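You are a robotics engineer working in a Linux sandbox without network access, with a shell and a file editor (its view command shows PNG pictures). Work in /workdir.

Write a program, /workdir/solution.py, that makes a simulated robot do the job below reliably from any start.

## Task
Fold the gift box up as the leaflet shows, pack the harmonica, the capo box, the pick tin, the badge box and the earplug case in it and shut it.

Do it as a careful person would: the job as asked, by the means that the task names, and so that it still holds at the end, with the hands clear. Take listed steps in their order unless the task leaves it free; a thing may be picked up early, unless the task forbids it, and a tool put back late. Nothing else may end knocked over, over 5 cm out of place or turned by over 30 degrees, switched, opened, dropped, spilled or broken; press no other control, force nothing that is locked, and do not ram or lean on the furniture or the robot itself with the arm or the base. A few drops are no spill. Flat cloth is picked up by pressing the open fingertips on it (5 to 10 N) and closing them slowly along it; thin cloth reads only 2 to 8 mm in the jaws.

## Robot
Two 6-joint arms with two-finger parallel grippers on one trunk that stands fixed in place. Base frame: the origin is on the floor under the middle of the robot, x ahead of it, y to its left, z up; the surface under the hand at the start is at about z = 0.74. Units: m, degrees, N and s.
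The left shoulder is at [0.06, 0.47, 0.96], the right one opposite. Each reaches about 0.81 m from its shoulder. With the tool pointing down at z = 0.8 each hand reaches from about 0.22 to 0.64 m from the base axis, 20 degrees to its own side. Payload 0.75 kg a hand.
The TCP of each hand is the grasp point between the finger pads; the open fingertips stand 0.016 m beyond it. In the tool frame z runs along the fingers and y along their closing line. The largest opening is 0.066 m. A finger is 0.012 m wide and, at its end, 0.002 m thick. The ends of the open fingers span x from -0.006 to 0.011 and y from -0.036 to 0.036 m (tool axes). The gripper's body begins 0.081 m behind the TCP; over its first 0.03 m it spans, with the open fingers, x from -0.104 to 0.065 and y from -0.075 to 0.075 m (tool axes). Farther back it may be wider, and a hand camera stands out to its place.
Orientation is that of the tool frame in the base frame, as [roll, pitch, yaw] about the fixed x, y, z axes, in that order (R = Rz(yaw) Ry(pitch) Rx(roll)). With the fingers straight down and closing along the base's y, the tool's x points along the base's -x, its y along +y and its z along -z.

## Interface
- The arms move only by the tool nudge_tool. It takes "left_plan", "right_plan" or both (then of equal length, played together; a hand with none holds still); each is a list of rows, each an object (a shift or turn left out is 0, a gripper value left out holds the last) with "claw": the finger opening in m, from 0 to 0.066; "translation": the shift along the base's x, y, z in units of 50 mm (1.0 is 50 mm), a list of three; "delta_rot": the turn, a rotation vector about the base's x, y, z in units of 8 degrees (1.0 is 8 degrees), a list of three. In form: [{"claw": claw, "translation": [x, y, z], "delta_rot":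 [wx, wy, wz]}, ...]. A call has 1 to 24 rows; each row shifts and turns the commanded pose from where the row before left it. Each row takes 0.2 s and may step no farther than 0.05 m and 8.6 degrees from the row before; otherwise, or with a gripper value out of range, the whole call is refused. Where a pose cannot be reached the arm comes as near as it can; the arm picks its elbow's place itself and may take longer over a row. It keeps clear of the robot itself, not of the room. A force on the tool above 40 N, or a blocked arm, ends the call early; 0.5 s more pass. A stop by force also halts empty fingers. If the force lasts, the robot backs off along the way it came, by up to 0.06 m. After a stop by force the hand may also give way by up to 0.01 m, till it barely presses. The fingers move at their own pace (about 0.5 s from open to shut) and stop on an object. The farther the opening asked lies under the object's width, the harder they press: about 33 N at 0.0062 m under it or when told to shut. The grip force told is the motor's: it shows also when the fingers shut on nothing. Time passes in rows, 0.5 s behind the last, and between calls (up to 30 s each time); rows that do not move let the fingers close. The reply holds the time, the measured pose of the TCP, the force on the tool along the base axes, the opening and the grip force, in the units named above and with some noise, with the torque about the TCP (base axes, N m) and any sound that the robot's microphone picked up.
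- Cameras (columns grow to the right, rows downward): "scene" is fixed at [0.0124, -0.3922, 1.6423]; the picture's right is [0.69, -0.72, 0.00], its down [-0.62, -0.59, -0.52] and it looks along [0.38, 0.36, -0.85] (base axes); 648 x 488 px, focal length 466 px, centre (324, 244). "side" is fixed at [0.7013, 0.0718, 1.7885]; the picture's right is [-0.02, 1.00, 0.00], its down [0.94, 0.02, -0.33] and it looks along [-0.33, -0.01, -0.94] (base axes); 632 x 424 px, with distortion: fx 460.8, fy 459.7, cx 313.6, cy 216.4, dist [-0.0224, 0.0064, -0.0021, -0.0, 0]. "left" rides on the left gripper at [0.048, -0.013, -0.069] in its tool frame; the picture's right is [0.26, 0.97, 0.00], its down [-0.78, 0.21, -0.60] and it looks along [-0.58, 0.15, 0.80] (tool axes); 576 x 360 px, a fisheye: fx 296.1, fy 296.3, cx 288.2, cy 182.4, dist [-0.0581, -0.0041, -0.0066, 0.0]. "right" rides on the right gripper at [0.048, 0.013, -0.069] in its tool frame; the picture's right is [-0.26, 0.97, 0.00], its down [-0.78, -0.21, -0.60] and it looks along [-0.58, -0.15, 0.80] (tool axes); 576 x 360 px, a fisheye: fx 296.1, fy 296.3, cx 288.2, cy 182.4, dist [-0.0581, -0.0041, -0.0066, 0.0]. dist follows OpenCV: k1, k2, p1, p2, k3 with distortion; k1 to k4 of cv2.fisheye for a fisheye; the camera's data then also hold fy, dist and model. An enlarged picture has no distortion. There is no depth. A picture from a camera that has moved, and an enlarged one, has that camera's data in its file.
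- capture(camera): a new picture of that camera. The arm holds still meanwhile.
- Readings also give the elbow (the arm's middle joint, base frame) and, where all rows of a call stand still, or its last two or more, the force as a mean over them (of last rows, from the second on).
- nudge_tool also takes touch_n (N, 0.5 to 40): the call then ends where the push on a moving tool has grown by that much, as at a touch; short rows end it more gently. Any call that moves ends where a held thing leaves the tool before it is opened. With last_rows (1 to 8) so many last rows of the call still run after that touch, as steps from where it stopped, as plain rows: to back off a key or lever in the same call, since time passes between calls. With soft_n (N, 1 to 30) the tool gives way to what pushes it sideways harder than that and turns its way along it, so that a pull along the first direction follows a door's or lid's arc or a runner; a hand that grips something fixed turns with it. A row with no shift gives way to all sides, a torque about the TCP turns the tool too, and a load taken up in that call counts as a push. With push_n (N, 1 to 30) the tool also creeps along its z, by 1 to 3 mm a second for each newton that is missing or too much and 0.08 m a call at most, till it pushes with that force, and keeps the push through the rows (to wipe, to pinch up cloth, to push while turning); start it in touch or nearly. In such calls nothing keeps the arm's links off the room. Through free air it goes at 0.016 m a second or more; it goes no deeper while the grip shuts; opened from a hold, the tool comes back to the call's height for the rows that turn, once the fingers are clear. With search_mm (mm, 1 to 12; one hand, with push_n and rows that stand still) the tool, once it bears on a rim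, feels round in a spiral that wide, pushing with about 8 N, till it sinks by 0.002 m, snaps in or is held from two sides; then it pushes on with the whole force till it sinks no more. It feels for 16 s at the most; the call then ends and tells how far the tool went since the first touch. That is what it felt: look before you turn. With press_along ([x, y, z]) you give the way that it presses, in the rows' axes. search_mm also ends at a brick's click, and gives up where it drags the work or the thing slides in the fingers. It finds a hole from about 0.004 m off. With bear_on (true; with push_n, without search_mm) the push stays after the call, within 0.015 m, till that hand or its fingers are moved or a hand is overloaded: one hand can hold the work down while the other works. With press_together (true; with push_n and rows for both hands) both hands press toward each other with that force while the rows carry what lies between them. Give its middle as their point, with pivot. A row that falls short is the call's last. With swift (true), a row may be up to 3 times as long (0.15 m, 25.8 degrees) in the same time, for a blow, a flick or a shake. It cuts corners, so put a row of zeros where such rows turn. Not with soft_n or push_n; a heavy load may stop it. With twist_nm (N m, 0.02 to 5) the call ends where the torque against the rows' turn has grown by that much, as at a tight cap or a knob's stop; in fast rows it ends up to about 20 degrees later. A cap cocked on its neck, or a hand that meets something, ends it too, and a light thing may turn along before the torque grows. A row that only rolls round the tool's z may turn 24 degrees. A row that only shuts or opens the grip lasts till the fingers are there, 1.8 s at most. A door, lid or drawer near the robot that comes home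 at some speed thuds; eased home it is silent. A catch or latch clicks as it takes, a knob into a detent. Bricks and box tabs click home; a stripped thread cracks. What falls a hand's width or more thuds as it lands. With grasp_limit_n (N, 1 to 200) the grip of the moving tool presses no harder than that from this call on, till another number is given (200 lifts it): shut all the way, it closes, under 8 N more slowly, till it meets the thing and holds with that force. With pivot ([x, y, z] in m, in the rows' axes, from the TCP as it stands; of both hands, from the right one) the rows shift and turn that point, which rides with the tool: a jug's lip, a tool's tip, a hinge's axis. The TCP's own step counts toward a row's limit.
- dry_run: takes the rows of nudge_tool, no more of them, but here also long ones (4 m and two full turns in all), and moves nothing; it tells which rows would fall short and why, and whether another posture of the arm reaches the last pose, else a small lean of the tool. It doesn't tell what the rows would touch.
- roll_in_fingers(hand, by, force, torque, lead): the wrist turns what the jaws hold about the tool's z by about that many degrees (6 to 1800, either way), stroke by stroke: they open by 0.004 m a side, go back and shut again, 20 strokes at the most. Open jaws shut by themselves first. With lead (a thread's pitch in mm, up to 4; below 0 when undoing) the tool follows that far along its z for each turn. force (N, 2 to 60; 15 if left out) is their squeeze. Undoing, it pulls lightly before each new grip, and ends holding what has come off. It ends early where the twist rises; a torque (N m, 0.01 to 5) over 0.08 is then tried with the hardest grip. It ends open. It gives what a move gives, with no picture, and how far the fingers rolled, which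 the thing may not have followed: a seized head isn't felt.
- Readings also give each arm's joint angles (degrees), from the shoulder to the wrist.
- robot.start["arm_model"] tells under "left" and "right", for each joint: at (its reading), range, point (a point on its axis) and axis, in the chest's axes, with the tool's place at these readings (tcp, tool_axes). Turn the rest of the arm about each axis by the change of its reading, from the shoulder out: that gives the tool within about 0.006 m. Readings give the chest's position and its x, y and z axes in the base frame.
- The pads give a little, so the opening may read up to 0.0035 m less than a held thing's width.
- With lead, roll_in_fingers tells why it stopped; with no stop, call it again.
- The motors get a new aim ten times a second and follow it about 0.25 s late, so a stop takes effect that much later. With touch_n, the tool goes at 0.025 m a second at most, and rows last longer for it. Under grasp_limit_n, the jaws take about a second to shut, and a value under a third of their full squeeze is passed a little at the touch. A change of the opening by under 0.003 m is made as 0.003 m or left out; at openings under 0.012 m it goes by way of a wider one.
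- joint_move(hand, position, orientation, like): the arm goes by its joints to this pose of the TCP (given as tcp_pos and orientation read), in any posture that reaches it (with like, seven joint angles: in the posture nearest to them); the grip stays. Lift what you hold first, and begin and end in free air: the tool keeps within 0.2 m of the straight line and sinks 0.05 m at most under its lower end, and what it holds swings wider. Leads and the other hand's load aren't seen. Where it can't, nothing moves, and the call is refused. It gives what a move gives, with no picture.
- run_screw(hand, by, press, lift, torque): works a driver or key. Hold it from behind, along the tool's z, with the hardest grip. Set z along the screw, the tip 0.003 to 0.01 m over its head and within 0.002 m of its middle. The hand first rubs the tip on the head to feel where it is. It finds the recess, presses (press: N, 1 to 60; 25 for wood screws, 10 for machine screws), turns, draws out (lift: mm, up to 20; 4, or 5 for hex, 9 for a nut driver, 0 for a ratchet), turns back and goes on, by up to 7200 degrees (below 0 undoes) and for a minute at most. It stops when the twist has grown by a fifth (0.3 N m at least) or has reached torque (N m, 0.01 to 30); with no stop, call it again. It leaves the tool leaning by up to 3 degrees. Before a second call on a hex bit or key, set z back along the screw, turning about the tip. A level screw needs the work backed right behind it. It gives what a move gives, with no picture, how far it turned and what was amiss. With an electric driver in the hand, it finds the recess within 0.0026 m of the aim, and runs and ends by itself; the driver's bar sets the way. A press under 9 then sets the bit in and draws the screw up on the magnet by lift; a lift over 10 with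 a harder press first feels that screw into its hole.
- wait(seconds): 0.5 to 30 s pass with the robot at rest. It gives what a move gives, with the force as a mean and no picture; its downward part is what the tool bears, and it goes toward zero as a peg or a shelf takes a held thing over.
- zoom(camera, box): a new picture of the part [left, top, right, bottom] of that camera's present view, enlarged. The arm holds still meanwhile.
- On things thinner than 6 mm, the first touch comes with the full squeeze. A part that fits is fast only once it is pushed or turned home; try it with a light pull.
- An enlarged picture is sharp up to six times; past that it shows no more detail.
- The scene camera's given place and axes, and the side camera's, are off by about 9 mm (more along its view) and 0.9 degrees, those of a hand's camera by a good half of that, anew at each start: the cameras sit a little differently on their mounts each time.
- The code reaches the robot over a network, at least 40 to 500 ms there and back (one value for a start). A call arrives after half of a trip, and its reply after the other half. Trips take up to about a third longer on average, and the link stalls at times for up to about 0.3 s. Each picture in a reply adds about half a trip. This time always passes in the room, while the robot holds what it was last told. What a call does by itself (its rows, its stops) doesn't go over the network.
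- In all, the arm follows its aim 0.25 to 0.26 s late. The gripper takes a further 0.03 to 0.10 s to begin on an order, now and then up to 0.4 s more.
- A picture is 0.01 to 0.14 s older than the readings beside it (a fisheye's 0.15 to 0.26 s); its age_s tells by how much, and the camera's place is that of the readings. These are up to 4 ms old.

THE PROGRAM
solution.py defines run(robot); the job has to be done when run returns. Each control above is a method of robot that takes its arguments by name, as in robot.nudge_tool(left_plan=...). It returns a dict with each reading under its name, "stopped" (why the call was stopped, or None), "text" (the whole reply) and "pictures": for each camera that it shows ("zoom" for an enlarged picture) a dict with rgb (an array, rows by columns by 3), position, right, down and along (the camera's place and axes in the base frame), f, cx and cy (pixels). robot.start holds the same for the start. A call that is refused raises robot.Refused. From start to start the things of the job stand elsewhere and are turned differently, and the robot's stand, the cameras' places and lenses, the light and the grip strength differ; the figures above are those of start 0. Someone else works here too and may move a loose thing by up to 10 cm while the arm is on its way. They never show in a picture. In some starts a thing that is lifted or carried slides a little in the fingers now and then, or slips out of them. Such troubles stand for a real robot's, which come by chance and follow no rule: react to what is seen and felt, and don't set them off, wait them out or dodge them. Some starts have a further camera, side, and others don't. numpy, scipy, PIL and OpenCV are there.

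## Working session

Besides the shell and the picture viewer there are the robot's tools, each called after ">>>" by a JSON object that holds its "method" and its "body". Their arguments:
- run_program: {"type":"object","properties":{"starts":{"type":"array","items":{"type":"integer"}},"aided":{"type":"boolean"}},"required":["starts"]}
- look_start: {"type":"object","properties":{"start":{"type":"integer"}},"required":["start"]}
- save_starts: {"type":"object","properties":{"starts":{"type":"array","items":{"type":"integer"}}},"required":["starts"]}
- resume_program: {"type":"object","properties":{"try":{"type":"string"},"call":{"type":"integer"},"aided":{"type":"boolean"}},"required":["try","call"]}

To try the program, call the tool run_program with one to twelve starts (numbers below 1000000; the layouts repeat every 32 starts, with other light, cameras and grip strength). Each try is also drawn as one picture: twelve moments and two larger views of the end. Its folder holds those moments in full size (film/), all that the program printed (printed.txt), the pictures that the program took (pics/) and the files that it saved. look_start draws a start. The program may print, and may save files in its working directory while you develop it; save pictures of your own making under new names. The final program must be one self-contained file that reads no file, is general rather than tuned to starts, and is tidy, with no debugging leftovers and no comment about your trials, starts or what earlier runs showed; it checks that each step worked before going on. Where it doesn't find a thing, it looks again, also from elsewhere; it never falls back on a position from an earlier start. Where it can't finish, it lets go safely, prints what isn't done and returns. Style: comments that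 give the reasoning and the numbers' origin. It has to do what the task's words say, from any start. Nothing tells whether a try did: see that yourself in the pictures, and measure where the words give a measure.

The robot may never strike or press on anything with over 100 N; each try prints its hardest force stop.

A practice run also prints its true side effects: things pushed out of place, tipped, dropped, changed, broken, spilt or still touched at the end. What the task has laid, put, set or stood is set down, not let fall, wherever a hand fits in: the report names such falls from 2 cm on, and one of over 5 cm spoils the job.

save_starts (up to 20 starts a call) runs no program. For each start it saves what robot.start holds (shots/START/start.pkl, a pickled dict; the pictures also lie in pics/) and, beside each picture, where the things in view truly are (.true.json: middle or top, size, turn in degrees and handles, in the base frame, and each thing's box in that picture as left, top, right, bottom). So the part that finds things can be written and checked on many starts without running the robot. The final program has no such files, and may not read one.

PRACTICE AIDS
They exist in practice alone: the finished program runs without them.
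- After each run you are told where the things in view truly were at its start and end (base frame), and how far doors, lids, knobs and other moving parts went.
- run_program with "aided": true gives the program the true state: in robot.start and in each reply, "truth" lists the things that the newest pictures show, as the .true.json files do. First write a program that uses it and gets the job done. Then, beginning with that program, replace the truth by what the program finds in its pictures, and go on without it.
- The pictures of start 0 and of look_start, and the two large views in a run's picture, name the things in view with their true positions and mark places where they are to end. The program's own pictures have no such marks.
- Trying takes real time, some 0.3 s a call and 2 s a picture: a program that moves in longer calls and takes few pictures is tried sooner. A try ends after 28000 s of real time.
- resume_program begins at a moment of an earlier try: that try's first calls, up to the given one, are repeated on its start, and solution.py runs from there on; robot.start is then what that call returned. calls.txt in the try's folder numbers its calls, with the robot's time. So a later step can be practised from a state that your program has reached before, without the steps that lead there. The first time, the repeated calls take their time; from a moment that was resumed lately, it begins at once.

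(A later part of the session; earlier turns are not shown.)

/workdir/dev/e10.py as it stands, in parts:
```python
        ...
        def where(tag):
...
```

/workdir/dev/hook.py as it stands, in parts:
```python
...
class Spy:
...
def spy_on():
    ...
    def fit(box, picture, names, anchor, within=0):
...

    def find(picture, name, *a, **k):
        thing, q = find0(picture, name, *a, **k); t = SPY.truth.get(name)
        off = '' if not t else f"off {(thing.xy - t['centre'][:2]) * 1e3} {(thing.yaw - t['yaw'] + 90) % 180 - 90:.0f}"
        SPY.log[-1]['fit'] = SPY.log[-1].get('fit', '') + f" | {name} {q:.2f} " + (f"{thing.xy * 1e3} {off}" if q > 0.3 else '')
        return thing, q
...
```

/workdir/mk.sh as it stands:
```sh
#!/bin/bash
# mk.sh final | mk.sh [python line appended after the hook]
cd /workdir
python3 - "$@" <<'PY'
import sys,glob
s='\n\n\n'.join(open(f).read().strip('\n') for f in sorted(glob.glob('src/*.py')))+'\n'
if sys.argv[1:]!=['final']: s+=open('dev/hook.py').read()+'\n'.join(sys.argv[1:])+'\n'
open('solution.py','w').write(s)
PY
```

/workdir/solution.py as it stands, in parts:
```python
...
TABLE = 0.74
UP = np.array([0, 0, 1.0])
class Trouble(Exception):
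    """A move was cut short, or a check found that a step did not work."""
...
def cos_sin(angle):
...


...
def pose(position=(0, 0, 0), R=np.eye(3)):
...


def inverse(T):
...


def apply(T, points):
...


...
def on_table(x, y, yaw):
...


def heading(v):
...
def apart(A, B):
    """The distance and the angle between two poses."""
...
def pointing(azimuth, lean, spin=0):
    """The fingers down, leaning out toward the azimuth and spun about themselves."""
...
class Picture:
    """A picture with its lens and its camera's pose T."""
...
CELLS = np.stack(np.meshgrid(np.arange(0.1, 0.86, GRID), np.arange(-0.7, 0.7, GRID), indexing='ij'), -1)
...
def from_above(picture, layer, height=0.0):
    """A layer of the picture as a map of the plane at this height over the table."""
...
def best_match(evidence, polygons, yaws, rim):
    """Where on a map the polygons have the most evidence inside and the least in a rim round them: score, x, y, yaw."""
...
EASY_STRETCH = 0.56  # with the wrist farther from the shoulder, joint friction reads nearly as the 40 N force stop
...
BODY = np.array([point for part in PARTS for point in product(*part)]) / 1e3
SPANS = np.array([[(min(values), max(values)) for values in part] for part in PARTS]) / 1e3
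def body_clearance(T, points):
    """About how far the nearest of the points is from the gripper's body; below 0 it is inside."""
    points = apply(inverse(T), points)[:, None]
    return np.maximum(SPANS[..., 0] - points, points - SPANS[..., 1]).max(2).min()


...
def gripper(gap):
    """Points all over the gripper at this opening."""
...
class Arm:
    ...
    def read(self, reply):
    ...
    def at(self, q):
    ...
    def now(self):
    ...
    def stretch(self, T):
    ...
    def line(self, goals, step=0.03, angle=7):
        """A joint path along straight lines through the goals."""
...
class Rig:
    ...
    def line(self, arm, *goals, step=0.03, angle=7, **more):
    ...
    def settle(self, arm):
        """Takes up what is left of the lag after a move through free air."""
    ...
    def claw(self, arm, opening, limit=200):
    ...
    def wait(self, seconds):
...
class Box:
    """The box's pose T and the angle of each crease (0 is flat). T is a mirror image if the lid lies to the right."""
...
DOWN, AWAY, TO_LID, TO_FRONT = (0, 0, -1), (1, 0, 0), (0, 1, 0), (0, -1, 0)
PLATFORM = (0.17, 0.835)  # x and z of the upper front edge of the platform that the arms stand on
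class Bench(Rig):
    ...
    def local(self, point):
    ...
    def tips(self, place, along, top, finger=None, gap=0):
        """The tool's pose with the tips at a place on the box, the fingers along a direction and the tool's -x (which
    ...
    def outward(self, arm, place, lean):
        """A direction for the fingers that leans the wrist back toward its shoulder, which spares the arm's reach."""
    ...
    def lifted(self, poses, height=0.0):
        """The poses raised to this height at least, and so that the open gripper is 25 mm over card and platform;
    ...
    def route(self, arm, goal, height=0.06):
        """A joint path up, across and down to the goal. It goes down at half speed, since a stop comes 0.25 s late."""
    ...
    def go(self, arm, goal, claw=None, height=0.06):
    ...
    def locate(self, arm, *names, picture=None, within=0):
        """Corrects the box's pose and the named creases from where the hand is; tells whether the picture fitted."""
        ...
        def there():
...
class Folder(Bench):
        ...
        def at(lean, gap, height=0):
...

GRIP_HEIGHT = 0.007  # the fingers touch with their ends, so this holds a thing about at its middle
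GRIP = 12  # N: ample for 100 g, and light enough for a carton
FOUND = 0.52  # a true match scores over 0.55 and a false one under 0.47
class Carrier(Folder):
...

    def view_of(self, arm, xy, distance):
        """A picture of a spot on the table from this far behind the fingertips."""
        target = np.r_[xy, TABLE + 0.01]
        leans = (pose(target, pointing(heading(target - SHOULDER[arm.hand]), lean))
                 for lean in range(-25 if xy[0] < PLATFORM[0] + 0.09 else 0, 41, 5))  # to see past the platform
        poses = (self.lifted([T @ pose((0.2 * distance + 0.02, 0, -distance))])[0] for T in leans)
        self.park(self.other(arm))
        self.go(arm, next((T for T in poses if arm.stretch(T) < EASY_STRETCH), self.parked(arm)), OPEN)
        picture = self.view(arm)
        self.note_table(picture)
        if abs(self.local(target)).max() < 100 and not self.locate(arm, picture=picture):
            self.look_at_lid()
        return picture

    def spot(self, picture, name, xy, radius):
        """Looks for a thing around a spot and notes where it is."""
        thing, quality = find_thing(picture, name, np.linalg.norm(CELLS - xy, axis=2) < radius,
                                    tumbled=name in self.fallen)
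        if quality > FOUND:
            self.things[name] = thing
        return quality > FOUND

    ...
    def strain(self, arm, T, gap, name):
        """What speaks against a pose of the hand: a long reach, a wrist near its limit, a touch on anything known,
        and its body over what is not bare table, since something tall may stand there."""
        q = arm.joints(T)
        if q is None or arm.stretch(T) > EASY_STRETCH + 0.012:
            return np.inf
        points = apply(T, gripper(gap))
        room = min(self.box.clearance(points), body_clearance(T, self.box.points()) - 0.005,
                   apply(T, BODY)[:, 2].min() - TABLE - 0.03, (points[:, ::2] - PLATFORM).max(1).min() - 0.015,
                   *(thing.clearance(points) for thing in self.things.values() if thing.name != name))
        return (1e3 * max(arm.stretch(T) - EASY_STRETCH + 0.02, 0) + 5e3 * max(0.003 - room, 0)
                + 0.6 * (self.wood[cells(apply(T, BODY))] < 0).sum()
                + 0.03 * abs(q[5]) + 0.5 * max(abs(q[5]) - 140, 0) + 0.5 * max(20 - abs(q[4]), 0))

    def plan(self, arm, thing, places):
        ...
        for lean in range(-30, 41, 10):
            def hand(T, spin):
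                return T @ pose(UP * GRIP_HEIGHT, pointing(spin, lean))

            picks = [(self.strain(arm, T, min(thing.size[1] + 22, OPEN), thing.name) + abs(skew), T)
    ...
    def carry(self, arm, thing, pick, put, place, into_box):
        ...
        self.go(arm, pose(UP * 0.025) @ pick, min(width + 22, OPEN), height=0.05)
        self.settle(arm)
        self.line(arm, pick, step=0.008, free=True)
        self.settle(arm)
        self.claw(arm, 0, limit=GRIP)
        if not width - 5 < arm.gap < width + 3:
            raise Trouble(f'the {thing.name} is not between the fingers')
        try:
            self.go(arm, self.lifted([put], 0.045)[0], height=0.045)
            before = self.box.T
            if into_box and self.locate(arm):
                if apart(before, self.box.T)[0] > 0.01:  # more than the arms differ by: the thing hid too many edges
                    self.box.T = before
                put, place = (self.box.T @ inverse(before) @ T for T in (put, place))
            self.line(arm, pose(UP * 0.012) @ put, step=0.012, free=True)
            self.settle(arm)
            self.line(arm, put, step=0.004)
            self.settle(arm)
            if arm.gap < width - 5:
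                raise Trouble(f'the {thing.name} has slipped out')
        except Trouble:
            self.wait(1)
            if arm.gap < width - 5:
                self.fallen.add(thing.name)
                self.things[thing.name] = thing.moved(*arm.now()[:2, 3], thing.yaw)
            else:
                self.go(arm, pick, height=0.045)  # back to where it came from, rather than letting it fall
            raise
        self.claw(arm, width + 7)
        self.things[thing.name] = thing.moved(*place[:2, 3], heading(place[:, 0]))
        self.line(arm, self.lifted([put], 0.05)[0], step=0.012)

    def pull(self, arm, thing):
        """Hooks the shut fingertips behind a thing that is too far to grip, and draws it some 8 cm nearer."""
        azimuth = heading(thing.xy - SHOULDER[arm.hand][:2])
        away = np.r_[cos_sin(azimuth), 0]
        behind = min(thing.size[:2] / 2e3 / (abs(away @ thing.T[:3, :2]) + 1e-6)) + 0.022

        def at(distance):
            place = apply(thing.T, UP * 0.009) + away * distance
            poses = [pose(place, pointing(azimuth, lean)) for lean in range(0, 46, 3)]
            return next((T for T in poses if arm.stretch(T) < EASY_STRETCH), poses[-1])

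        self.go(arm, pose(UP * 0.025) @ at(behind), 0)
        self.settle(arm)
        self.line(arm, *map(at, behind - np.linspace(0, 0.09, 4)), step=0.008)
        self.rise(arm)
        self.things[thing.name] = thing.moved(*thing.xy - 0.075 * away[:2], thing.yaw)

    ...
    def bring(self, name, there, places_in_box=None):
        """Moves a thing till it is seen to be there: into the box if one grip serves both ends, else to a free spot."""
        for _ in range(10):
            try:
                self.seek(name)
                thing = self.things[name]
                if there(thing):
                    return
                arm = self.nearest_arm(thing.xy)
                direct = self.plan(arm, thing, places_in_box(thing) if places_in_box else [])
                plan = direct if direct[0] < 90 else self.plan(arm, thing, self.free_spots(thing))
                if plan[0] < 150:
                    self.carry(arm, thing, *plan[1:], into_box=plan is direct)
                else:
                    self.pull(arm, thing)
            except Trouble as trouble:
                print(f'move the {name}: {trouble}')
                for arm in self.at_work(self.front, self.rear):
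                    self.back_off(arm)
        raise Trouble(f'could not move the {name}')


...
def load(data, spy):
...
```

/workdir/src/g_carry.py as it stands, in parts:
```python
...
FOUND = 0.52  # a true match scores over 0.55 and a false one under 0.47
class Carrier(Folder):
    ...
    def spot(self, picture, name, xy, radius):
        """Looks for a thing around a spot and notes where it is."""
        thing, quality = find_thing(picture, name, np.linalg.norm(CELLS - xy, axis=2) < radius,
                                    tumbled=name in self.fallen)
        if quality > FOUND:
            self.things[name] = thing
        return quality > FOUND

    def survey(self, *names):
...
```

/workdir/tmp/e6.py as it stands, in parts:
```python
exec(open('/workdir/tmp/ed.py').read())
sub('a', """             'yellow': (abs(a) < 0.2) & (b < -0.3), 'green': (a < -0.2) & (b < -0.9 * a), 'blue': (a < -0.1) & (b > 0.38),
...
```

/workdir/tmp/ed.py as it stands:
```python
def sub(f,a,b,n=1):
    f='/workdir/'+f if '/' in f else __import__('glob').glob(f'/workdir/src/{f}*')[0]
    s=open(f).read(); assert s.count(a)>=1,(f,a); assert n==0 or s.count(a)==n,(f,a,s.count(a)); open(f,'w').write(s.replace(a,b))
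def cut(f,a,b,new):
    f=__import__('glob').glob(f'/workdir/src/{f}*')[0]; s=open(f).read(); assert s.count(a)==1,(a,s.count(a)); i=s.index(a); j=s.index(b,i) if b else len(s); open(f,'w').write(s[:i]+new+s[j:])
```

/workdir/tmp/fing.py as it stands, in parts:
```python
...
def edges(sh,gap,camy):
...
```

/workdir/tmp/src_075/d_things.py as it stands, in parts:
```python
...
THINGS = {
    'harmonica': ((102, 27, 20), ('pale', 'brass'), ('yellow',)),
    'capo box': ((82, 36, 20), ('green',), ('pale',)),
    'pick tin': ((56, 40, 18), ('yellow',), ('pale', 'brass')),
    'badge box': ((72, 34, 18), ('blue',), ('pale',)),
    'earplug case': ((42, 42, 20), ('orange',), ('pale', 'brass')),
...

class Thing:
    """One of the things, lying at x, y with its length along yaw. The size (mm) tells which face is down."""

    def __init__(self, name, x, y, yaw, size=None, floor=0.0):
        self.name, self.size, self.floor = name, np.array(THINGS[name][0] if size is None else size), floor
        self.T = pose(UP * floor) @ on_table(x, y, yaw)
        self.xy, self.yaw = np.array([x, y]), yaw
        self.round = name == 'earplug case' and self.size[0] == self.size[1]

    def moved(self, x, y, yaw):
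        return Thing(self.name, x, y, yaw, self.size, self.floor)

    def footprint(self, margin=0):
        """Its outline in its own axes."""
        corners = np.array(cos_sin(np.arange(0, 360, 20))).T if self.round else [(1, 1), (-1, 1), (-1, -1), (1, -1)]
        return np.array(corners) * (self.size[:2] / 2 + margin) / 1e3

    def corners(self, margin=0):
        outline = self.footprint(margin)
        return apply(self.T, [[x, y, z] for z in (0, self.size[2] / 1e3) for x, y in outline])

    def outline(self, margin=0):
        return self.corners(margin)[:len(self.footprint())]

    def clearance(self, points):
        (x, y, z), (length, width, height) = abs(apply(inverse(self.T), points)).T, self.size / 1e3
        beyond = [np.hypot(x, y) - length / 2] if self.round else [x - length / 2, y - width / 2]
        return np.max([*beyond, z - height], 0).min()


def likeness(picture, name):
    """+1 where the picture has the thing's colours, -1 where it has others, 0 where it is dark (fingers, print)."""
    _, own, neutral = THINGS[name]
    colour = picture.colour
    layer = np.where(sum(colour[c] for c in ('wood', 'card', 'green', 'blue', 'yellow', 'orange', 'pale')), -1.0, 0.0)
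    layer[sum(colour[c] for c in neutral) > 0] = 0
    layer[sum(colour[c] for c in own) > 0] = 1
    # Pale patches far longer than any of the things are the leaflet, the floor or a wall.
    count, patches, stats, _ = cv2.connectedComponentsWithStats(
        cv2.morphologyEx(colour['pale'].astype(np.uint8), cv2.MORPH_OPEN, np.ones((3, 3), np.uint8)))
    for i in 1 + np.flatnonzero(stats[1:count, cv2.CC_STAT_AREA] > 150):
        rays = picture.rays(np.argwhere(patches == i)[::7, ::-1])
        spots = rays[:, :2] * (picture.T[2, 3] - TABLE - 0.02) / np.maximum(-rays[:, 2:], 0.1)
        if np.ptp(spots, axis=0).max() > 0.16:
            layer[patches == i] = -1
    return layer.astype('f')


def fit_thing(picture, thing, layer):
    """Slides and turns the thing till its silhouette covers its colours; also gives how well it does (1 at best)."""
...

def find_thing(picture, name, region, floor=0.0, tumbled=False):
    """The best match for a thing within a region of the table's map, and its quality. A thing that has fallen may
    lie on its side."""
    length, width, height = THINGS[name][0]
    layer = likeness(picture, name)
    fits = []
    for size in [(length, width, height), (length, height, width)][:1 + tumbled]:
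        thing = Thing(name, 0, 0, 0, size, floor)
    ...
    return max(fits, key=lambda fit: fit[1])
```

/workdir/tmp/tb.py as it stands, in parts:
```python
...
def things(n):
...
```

View /workdir/tmp/v.png

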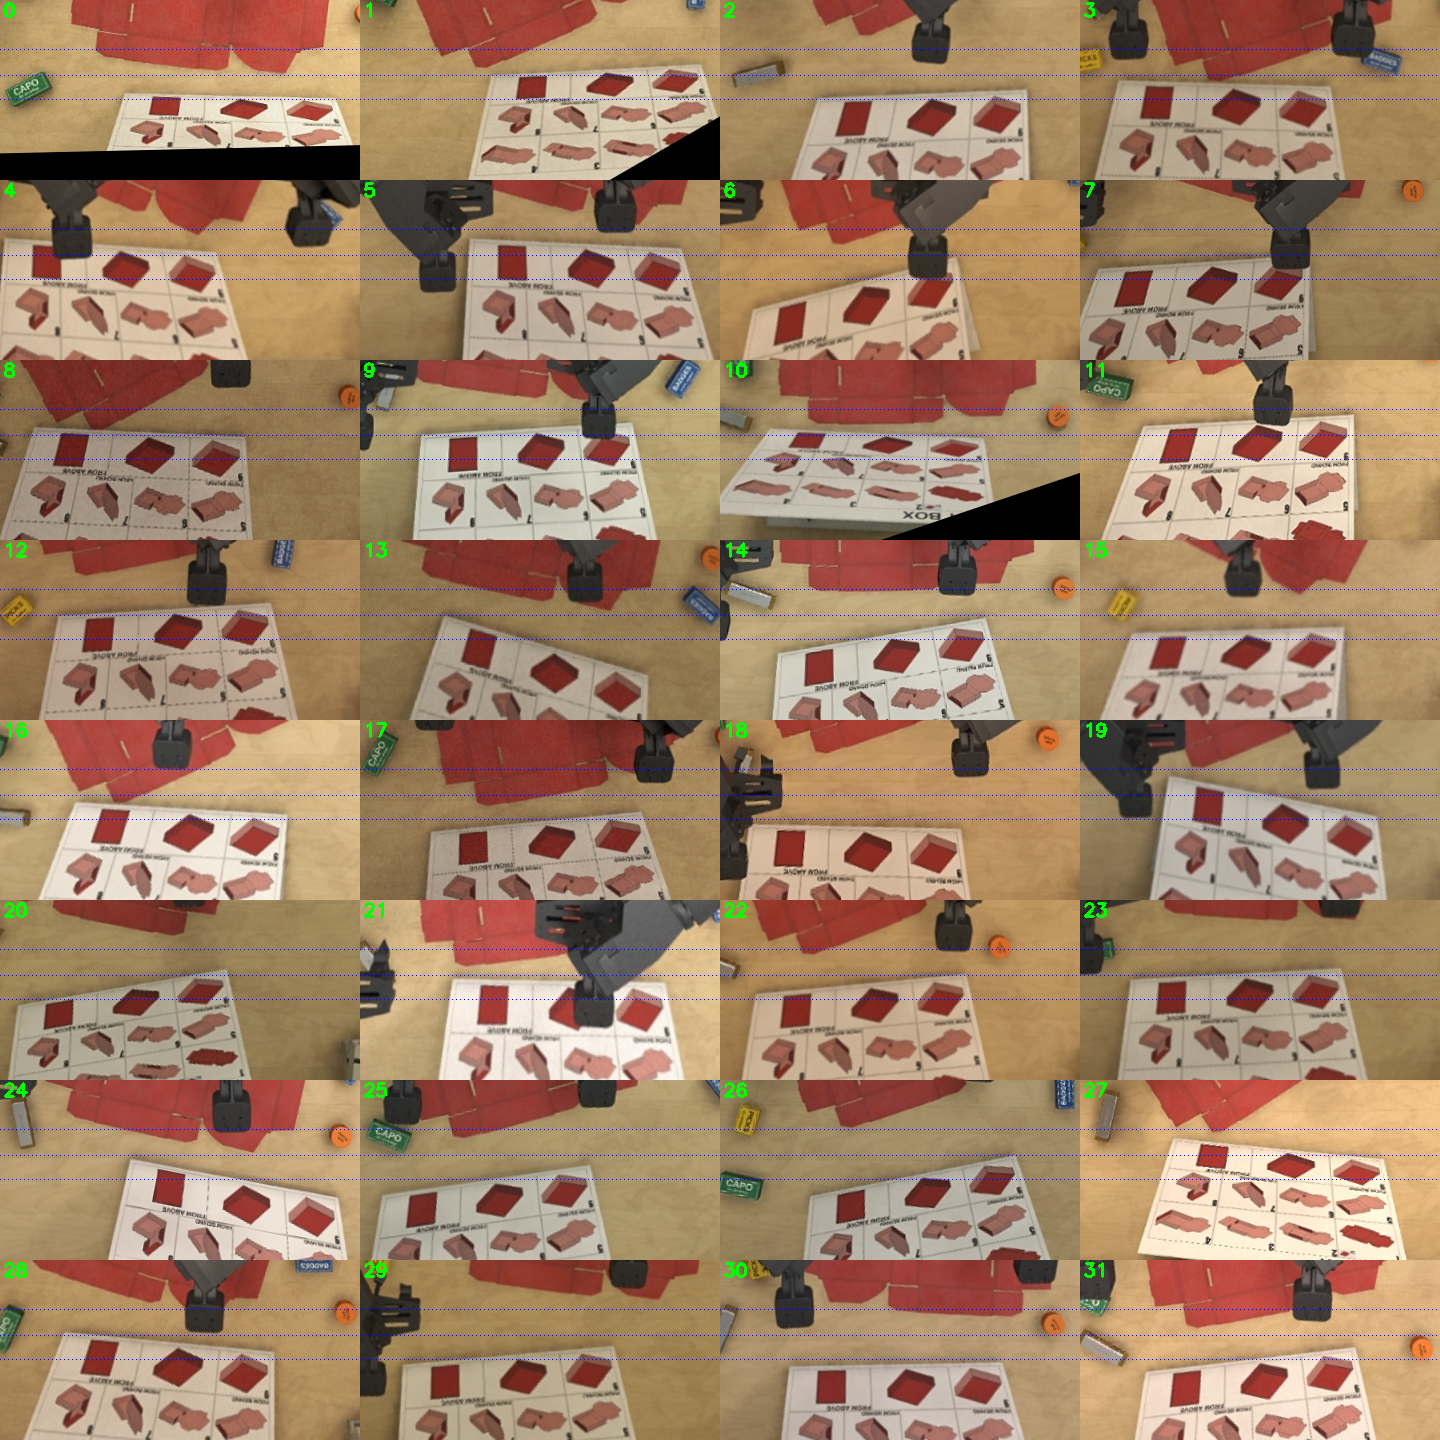

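```bash
cd /workdir && cat > tmp/low.py <<'E'
import glob,pickle,sys
G={}; exec(open('/workdir/solution.py').read(),G); import numpy as np
globals().update(G)
class S: pass
cases=[]
for d in sorted(glob.glob('/workdir/runs/076_start*')):
    st=pickle.load(open(d+'/states.pkl','rb')); L=pickle.load(open(d+'/log.pkl','rb'))
    pick=None
    for i,r in enumerate(L):
        s=[x.split(':')[0] for x in r['stack'] if x.split(':')[0] not in ('line','action')]
        if s[:2]==['claw','carry'] and 'pack' in s:
            h=r['hands'][0]; a=r['arms'][h]
            if a['at'][1]>200: pick=a
            elif abs(a['at'][:2]).max()<90 and pick is not None: cases.append((d[-4:],st[8][1],h,pick,a,r['box'])); pick=None
def run(vias,dx=0,show=False):
    out=[]
    for name,state,h,pick,put,box in cases:
        job=load(state,S()); job.box=Box(pose([dx,0,0])@box[0],box[1]); arm=job.arms[h]; arm.aim=pick['q']; Z=[]
        try:
            for place in vias:
                place=np.array(place)
                leans=(job.tips(place,job.outward(arm,place,l),AWAY) for l in range(0,41,5))
                T=next(T for T in leans if arm.stretch(T)<EASY_STRETCH)
                p=job.route(arm,job.lifted([T])[0],0.045); arm.aim=p[-1]; Z.append([round(arm.at(q)[2,3]*1e3-740) for q in p])
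            p=job.route(arm,job.lifted([pose([dx,0,0])@put['T']],0.045)[0],0.045); Z.append([round(arm.at(q)[2,3]*1e3-740) for q in p])
        except Trouble as e: print(name,e); continue
        z=np.concatenate(Z); out.append((z.max(),len(z),(z>90).sum()))
        if show: print(name,(job.box.T[:3,:3].T@put['T'][:3,0]).round(1),[(max(a),len(a)) for a in Z])
    o=np.array(out); print(vias,dx,'max',np.percentile(o[:,0],[0,50,100]),'rows',o[:,1].mean().round(),'rows>90',o[:,2].mean().round(1))
if __name__=='__main__':
    run([])
    for dx in (0,-0.02):
        for X in (170,190,210): run([(X,320,45),(X,170,45)],dx)
    run([(190,320,45),(200,150,45)],0,True)
E
python3 tmp/low.py
```

```text
[] 0 max [181. 231. 248.] rows 24.0 rows>90 17.4
[(170, 320, 45), (170, 170, 45)] 0 max [166. 175. 228.] rows 37.0 rows>90 20.3
[(190, 320, 45), (190, 170, 45)] 0 max [160. 172. 215.] rows 36.0 rows>90 18.5
[(210, 320, 45), (210, 170, 45)] 0 max [137. 172. 206.] rows 36.0 rows>90 15.3
[(170, 320, 45), (170, 170, 45)] -0.02 max [153. 167. 219.] rows 36.0 rows>90 19.7
[(190, 320, 45), (190, 170, 45)] -0.02 max [136. 168. 207.] rows 35.0 rows>90 16.7
[(210, 320, 45), (210, 170, 45)] -0.02 max [131. 169. 202.] rows 37.0 rows>90 13.5
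t101 [1. 0. 0.] [(48, 12), (121, 9), (142, 27)]
t101 [-0.2  0.9 -0.4] [(47, 17), (124, 8), (148, 14)]
t109 [-0.9 -0.1 -0.3] [(50, 10), (94, 8), (163, 15)]
t109 [-0.5  0.8 -0.2] [(50, 9), (94, 8), (141, 12)]
t111 [1.  0.  0.2] [(48, 14), (125, 9), (143, 27)]
t111 [-0.2  0.9 -0.4] [(48, 15), (114, 8), (177, 14)]
t114 [1.  0.  0.2] [(49, 12), (131, 8), (146, 26)]
t114 [-0.5  0.8 -0.3] [(54, 6), (136, 8), (150, 11)]
t117 [-1.  -0.  -0.2] [(58, 5), (150, 8), (206, 14)]
t117 [-0.5  0.8 -0.3] [(47, 20), (153, 8), (196, 13)]
t118 [ 1.  0. -0.] [(49, 11), (122, 8), (141, 26)]
t118 [-0.5  0.8 -0.3] [(54, 6), (123, 8), (142, 11)]
t119 [1.  0.  0.2] [(49, 11), (137, 8), (165, 27)]
t119 [-0.7  0.7 -0.3] [(50, 10), (134, 9), (180, 10)]
t120 [-1.  -0.  -0.2] [(54, 6), (135, 9), (179, 14)]
t120 [-0.7  0.7 -0.3] [(59, 6), (138, 8), (155, 10)]
t122 [1. 0. 0.] [(58, 5), (141, 8), (148, 26)]
t122 [-0.5  0.8 -0.3] [(50, 10), (136, 8), (181, 11)]
t139 [0.9 0.1 0.5] [(169, 23), (123, 8), (141, 27)]
t140 [-1.  -0.  -0.2] [(63, 5), (133, 8), (173, 14)]
t140 [-0.5  0.8 -0.3] [(48, 14), (133, 8), (147, 11)]
rt97 [-1.  -0.  -0.2] [(52, 9), (145, 8), (180, 14)]
rt97 [-0.4  0.8 -0.3] [(48, 16), (146, 8), (184, 11)]
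[(190, 320, 45), (200, 150, 45)] 0 max [141. 163. 206.] rows 36.0 rows>90 17.3
```

```bash
cd /workdir && python3 - <<'E'
exec(open('/workdir/tmp/ed.py').read())
cut('d', "class Thing:", "def likeness", '''class Thing:
    """One of the things, lying at x, y with its length along yaw. The size (mm) tells which face is down."""

    def __init__(self, name, x=0, y=0, yaw=0, size=None, floor=0.0):
        self.name, self.size, self.floor = name, np.array(THINGS[name][0] if size is None else size), floor
        self.T = pose(UP * floor) @ on_table(x, y, yaw)
        self.xy, self.yaw = np.array([x, y]), yaw
        self.round = self.size[0] == self.size[1]

    def moved(self, x, y, yaw):
        return Thing(self.name, x, y, yaw, self.size, self.floor)

    def corners(self, margin=0):
        """The corners of its two ends; the earplug case, which is as wide as long, is a disc."""
        (length, width, height), half = self.size, self.size / 2 + (margin, margin, 0)
        ring = np.array(cos_sin(np.arange(0, 360, 20))).T if length in (width, height) else product((1, -1), repeat=2)
        points = [(a, b, end) if self.round else (a, end, b) for a, b in ring for end in (1, -1)]
        return apply(self.T, (np.array(points) * half + UP * height / 2) / 1e3)

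    def outline(self, margin=0):
        """Its footprint on the table."""
        hull = cv2.convexHull(self.corners(margin)[:, :2].astype('f'))[:, 0]
        return np.c_[hull, np.full(len(hull), TABLE)]

    def clearance(self, points):
        (x, y, z), (length, width, height) = abs(apply(inverse(self.T), points)).T, self.size / 1e3
        beyond = [np.hypot(x, y) - length / 2] if self.round else [x - length / 2, y - width / 2]
        return np.max([*beyond, z - height], 0).min()


''')
s=open('/workdir/src/d_things.py').read()
s=s[:s.index('def find_thing')]+'''def find_thing(picture, guesses, region):
    """The best match within a region of the table's map for any of the ways that a thing may lie, and its quality."""
    layer, fits = likeness(picture, guesses[0].name), []
    for thing in guesses:
        evidence = np.where(region, from_above(picture, layer, thing.floor + thing.size[2] / 2e3), -1).astype('f')
        footprint = thing.moved(0, 0, 0).outline(2)[:, :2]
        _, *x = best_match(evidence, [footprint], [0] if thing.round else range(0, 180, 12), rim=4)
        fits.append(fit_thing(picture, thing.moved(*x), layer))
    return max(fits, key=lambda fit: fit[1])
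'''
open('/workdir/src/d_things.py','w').write(s)
sub('g', '''GRIP_HEIGHT = 0.007  # the fingers touch with their ends, so this holds a thing about at its middle
''', '')
sub('g', '''        thing, quality = find_thing(picture, name, np.linalg.norm(CELLS - xy, axis=2) < radius,
                                    tumbled=name in self.fallen)
''', '''        guesses = [self.things.get(name, Thing(name))]
        if name in self.fallen:  # it may lie on its side, and in the box also on top of another thing
            length, width, height = THINGS[name][0]
            guesses = [Thing(name), Thing(name, size=(length, height, width))]
            guesses += [Thing(name, floor=0.022)] * self.over_box(xy)
        thing, quality = find_thing(picture, guesses, np.linalg.norm(CELLS - xy, axis=2) < radius)
''')
sub('g', '''    def view_of(self, arm''', '''    def over_box(self, xy):
        return bool(abs(self.local(np.r_[xy, TABLE])).max() < 100)

    def view_of(self, arm''')
sub('g', "if abs(self.local(target)).max() < 100 and not", "if self.over_box(xy) and not")
sub('g', '''        points = apply(T, gripper(gap))
        room = min(self.box.clearance(points), body_clearance(T, self.box.points()) - 0.005,
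                   apply(T, BODY)[:, 2].min() - TABLE - 0.03, (points[:, ::2] - PLATFORM).max(1).min() - 0.015,
''', '''        points, card = apply(T, gripper(gap)), self.box.points()
        card = card[card[:, 2] > TABLE + 0.02]
        card = np.concatenate([card - UP * up for up in (0, 0.04, 0.08)])  # the lid overhangs, and the hand comes down
        room = min(self.box.clearance(points), body_clearance(T, card) - 0.005,
                   apply(T, BODY)[:, 2].min() - TABLE - 0.03, (points[:, ::2] - PLATFORM).max(1).min() - 0.015,
''')
sub('b', "return np.maximum(SPANS[..., 0] - points, points - SPANS[..., 1]).max(2).min()", "return np.maximum(SPANS[..., 0] - points, points - SPANS[..., 1]).max(2).min(initial=1)")
sub('g', '''            def hand(T, spin):
                return T @ pose(UP * GRIP_HEIGHT, pointing(spin, lean))
''', '''            def hand(T, spin):  # the fingers touch with their ends, so these go just below the thing's middle
                return T @ pose(UP * (thing.size[2] / 2e3 - 0.0025), pointing(spin, lean))
''')
cut('g', "        try:\n            self.go(arm, self.lifted([put], 0.045)", "    def pull(", '''        try:
            before = self.box.T
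            # The thing hides many of the box's edges. If the box seems farther off than the two arms ever differ by,
            # the hand looks again from higher up.
            for height in (0.045, 0.14):
                self.box.T = before
                self.go(arm, self.lifted([put], height)[0], height=0.045)
                if not into_box or not self.locate(arm) or apart(before, self.box.T)[0] < 0.01:
                    break
            put, place = (self.box.T @ inverse(before) @ T for T in (put, place))
            self.line(arm, self.lifted([put], 0.045)[0], pose(UP * 0.012) @ put, step=0.012, free=True)
            self.settle(arm)
            self.line(arm, put, step=0.004)
            self.settle(arm)
            if arm.gap < width - 5:
                raise Trouble(f'the {thing.name} has slipped out')
            if arm.now()[2, 3] > put[2, 3] + 0.025:  # higher than on any other thing
                raise Trouble(f'the {thing.name} rests on a wall')
        except Trouble:
            self.wait(1)
            if arm.gap < width - 5:
                self.fallen.add(thing.name)
                self.things[thing.name] = thing.moved(*arm.now()[:2, 3], thing.yaw)
            else:
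                self.go(arm, pick, height=0.045)  # back to where it came from, rather than letting it fall
            raise
        self.claw(arm, width + 7)
        self.fallen.discard(thing.name)
        self.things[thing.name] = Thing(thing.name, *place[:2, 3], heading(place[:, 0]), thing.size)
        self.line(arm, self.lifted([put], 0.05)[0], step=0.012)

''')
sub('g', '''        """Moves a thing till it is seen to be there: into the box if one grip serves both ends, else to a free spot."""
''', '''        """Moves a thing till it is seen to be there: into the box if one grip serves both ends, else to a free spot.
        A thing that has fallen is taken up and set down properly, if a hand can get at it."""
''')
sub('g', '''                if there(thing):
                    return
''', '''                if there(thing) and name not in self.fallen:
                    return
''')
sub('g', '''                else:
                    self.pull(arm, thing)
''', '''                elif there(thing):
                    return
                else:
                    self.pull(arm, thing)
''')
E
sed -i 's/def find(picture, name, \*a, \*\*k):/def find(picture, guesses, *a, **k):\n        name = guesses[0].name/; s/thing, q = find0(picture, name, \*a, \*\*k)/thing, q = find0(picture, guesses, *a, **k)/' dev/hook.py
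grep -n "footprint\|\.outline(\|corners(" src/*.py; ./mk.sh; awk 'length>120' src/*.py
cat > tmp/tumb.py <<'E'
import glob,pickle,sys,json
G={}; exec(open('/workdir/solution.py').read(),G); import numpy as np, cv2
globals().update(G)
from PIL import Image
d='/workdir/runs/076_start139'; L=pickle.load(open(d+'/log.pkl','rb'))
caps=[r for r in L if r['name']=='capture']; pics=sorted(glob.glob(d+'/pics/*.png'),key=lambda f:int(f.split('/')[-1].split('_')[0]))
pics=pics[len(pics)-len(caps):]
for r,f in zip(caps,pics):
    if r['n'] in (861,864,886,890,893):
        j=json.load(open(f[:-3]+'json')); j=j.get('camera',j); p=Picture({**j,'rgb':np.array(Image.open(f).convert('RGB'))}); p.T=r['arms'][f.split('_')[-1][:-4]]['cam']
        for name,xy in (('badge box',(0.341,-0.050)),('earplug case',(0.371,0.010))):
            l,w,h=THINGS[name][0]; out=[]
            for g in (Thing(name),Thing(name,size=(l,h,w)),Thing(name,floor=0.022)):
                t,q=find_thing(p,[g],np.linalg.norm(CELLS-xy,axis=2)<0.09); out.append(f'{q:.2f} {((t.xy-xy)*1e3).round()} {t.yaw:.0f}')
            print(r['n'],f[-13:],name[:5],out)
E
python3 tmp/tumb.py
```

```text
src/d_things.py:25:    def corners(self, margin=0):
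src/d_things.py:33:        """Its footprint on the table."""
src/d_things.py:34:        hull = cv2.convexHull(self.corners(margin)[:, :2].astype('f'))[:, 0]
src/d_things.py:64:        hull = cv2.convexHull(picture.project(thing.moved(*x).corners(margin)).astype('f'))
src/d_things.py:72:    pixels = picture.project(thing.moved(*x).corners())
src/d_things.py:82:        footprint = thing.moved(0, 0, 0).outline(2)[:, :2]
src/d_things.py:83:        _, *x = best_match(evidence, [footprint], [0] if thing.round else range(0, 180, 12), rim=4)
src/g_carry.py:167:        others = painted([other.outline() for other in self.things.values() if other.name != thing.name], 4)
src/g_carry.py:168:        bare = (cv2.blur(self.wood, (7, 7)) > 0) | painted([thing.outline()], 14)
src/h_job.py:36:            return not (painted([thing.outline()]) & self.taken).any()
src/h_job.py:144:            corners = self.local(thing.outline())
861 930_right.png badge ['0.44 [15. 10.] 173', '0.38 [ 5. -2.] -2', '0.50 [ 2. -1.] -3']
861 930_right.png earpl ['0.20 [ 24. -21.] 9', '0.22 [ 13. -30.] -4', '0.20 [  4. -37.] -2']
864 933_right.png badge ['0.57 [10.  7.] 174', '0.44 [4. 4.] -14', '0.60 [1. 0.] -6']
864 933_right.png earpl ['0.26 [ 24. -22.] 0', '0.33 [ 18. -26.] -6', '0.25 [ 12. -32.] 0']
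886 /955_left.png badge ['0.66 [  2. -12.] 0', '0.71 [ 2. -9.] -4', '0.72 [1. 2.] -6']
886 /955_left.png earpl ['0.58 [ 3. -1.] 3', '0.64 [1. 4.] 6', '0.56 [2. 4.] -1']
890 959_right.png badge ['0.00 [10. -4.] 170', '0.00 [  2. -13.] -4', '0.00 [ 1. -4.] -6']
890 959_right.png earpl ['0.44 [5. 3.] 7', '0.51 [ 1. -4.] 0', '0.37 [ -4. -11.] 1']
893 962_right.png badge ['0.56 [ 7. -2.] 176', '0.52 [  2. -11.] -6', '0.63 [ 3. -5.] -8']
893 962_right.png earpl ['0.42 [4. 0.] 9', '0.53 [ 2. -3.] 1', '0.38 [-2. -8.] -9']
```

```bash
cd /workdir && python3 - <<'E'
exec(open('/workdir/tmp/ed.py').read())
sub('g', '''        if quality > FOUND:
            self.things[name] = thing
        return quality > FOUND
''', '''        found = quality > FOUND - 0.07 * self.over_box(thing.xy)  # shade and neighbours leave less contrast in there
        if found:
            self.things[name] = thing
        return found
''')
E
./mk.sh "RESUME=('076_start139',12)"; awk 'length>120' src/*.py
```

```text
(no output)
```

>>> {"method": "resume_program", "body": {"try": "076_start139", "call": 864, "aided": true}}

```text
start 139: the program ran to its end; ended at 2165 s after 152 calls; force stops 4, the hardest at 58 N; side effects: none; picture: runs/077_start139/film.png
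truly, at the start (base frame, m): gift box middle [0.341, -0.051, 0.741], turned 25.0 degrees; harmonica middle [0.368, -0.439, 0.75], turned 80.0 degrees; gift box inside top [0.34, -0.05, 0.743], turned 25.0 degrees; capo box middle [0.542, -0.295, 0.75], turned -102.0 degrees; pick tin middle [0.255, -0.318, 0.749], turned 55.0 degrees; badge box middle [0.381, 0.385, 0.749], turned 78.0 degrees; earplug case middle [0.469, 0.343, 0.75], turned 127.0 degrees; gift box back wall middle [0.297, 0.043, 0.741], turned to -0.0 degrees (shut 90.0, open 0.0); gift box right back ear middle [0.409, 0.094, 0.741], turned to 0.0 degrees (shut 90.0, open 0.0); gift box right lid wing middle [0.356, 0.182, 0.741], turned to 0.0 degrees (shut 90.0, open 0.0); gift box lid middle [0.255, 0.131, 0.741], turned to -0.0 degrees (shut 90.0, open 0.0); gift box right side middle [0.452, 0.001, 0.741], turned to -0.0 degrees (shut 90.0, open 0.0); gift box left back ear middle [0.186, -0.01, 0.741], turned to 0.0 degrees (shut 90.0, open 0.0); gift box lid flap middle [0.216, 0.216, 0.741], turned to 0.0 degrees (shut 90.0, open 0.0); gift box left lid wing middle [0.152, 0.087, 0.741], turned to 0.0 degrees (shut 90.0, open 0.0); gift box left side middle [0.229, -0.103, 0.741], turned to 0.0 degrees (shut 90.0, open 0.0)
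truly, at the end (base frame, m): gift box middle [0.336, -0.125, 0.741], turned 9.0 degrees; harmonica middle [0.299, -0.091, 0.753], turned 5.0 degrees; gift box inside top [0.336, -0.123, 0.743], turned 9.0 degrees; capo box middle [0.302, -0.125, 0.753], turned -171.0 degrees; pick tin middle [0.385, -0.146, 0.752], turned -174.0 degrees; badge box middle [0.285, -0.13, 0.772], turned 4.0 degrees; earplug case middle [0.385, -0.104, 0.753], turned -145.0 degrees; gift box left side middle [0.241, -0.14, 0.768], turned to 89.8 degrees (shut 90.0, open 0.0); gift box left back ear middle [0.258, -0.059, 0.768], turned to 83.0 degrees (shut 90.0, open 0.0); gift box left front ear middle [0.281, -0.208, 0.768], turned to 89.6 degrees (shut 90.0, open 0.0); gift box wall top middle [0.348, -0.197, 0.794], turned to 93.4 degrees (shut 90.0, open 0.0); gift box inner wall middle [0.347, -0.193, 0.768], turned to 85.9 degrees (shut 90.0, open 0.0); gift box front wall middle [0.348, -0.2, 0.768], turned to 89.5 degrees (shut 90.0, open 0.0); gift box back wall middle [0.32, -0.023, 0.746], turned to 9.7 degrees (shut 90.0, open 0.0); gift box left lid wing middle [0.214, 0.059, 0.78], turned to 89.1 degrees (shut 90.0, open 0.0); gift box right back ear middle [0.391, -0.043, 0.768], turned to 92.6 degrees (shut 90.0, open 0.0)
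truly, parts that move: gift box back wall turns from 90 (shut) to 0 (open) degrees: -0 at the start, -1.7 to 90.6 on the way, 9.7 at the end; gift box right back ear turns from 90 (shut) to 0 (open) degrees: 0 at the start, -70.2 to 156 on the way, 92.6 at the end; gift box right lid wing turns from 90 (shut) to 0 (open) degrees: 0 at the start, 0 to 160 on the way, 94.1 at the end; gift box lid turns from 90 (shut) to 0 (open) degrees: -0 at the start, -3.2 to 10.6 on the way, -3 at the end; gift box right side turns from 90 (shut) to 0 (open) degrees: -0 at the start, -0 to 159.8 on the way, 89.8 at the end; gift box left back ear turns from 90 (shut) to 0 (open) degrees: 0 at the start, -52.1 to 140.5 on the way, 83 at the end; gift box lid flap turns from 90 (shut) to 0 (open) degrees: 0 at the start, 0 to 127.4 on the way, 75 at the end; gift box left lid wing turns from 90 (shut) to 0 (open) degrees: 0 at the start, 0 to 155.4 on the way, 89.1 at the end
[12@864] 877 !! ['stopped in row 17 (left hand): the held thing left the tool;']
move the earplug case: stopped in row 17 (left hand): the held thing left the tool; the commanded pose is now the measured one
[13@948] 958 !! ['stopped in row 9 (left hand): the force on the tool passed i']
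shut the lid: stopped in row 9 (left hand): the force on the tool passed its limit at 40 N (the readings are from after the stop); the commanded pose is now the measured one
shut the lid: not done yet
975 !! ['stopped in row 10 (left hand): the force on the tool passed ']
shut the lid: stopped in row 10 (left hand): the force on the tool passed its limit at 48 N (the readings are from after the stop); the commanded pose is now the measured one
shut the lid: not done yet
992 !! ['stopped in row 9 (left hand): the force on the tool passed i']
shut the lid: stopped in row 9 (left hand): the force on the tool passed its limit at 45 N (the readings are from after the stop); the commanded pose is now the measured one
shut the lid: not done yet
shut the lid: the left hand cannot reach [0.3 0.2 0.7]
1013 !! ['stopped in row 1 (right hand): the force on the tool passed ']
shut the lid: not done yet
TROUBLE shut the box 1016 could not shut the lid
```

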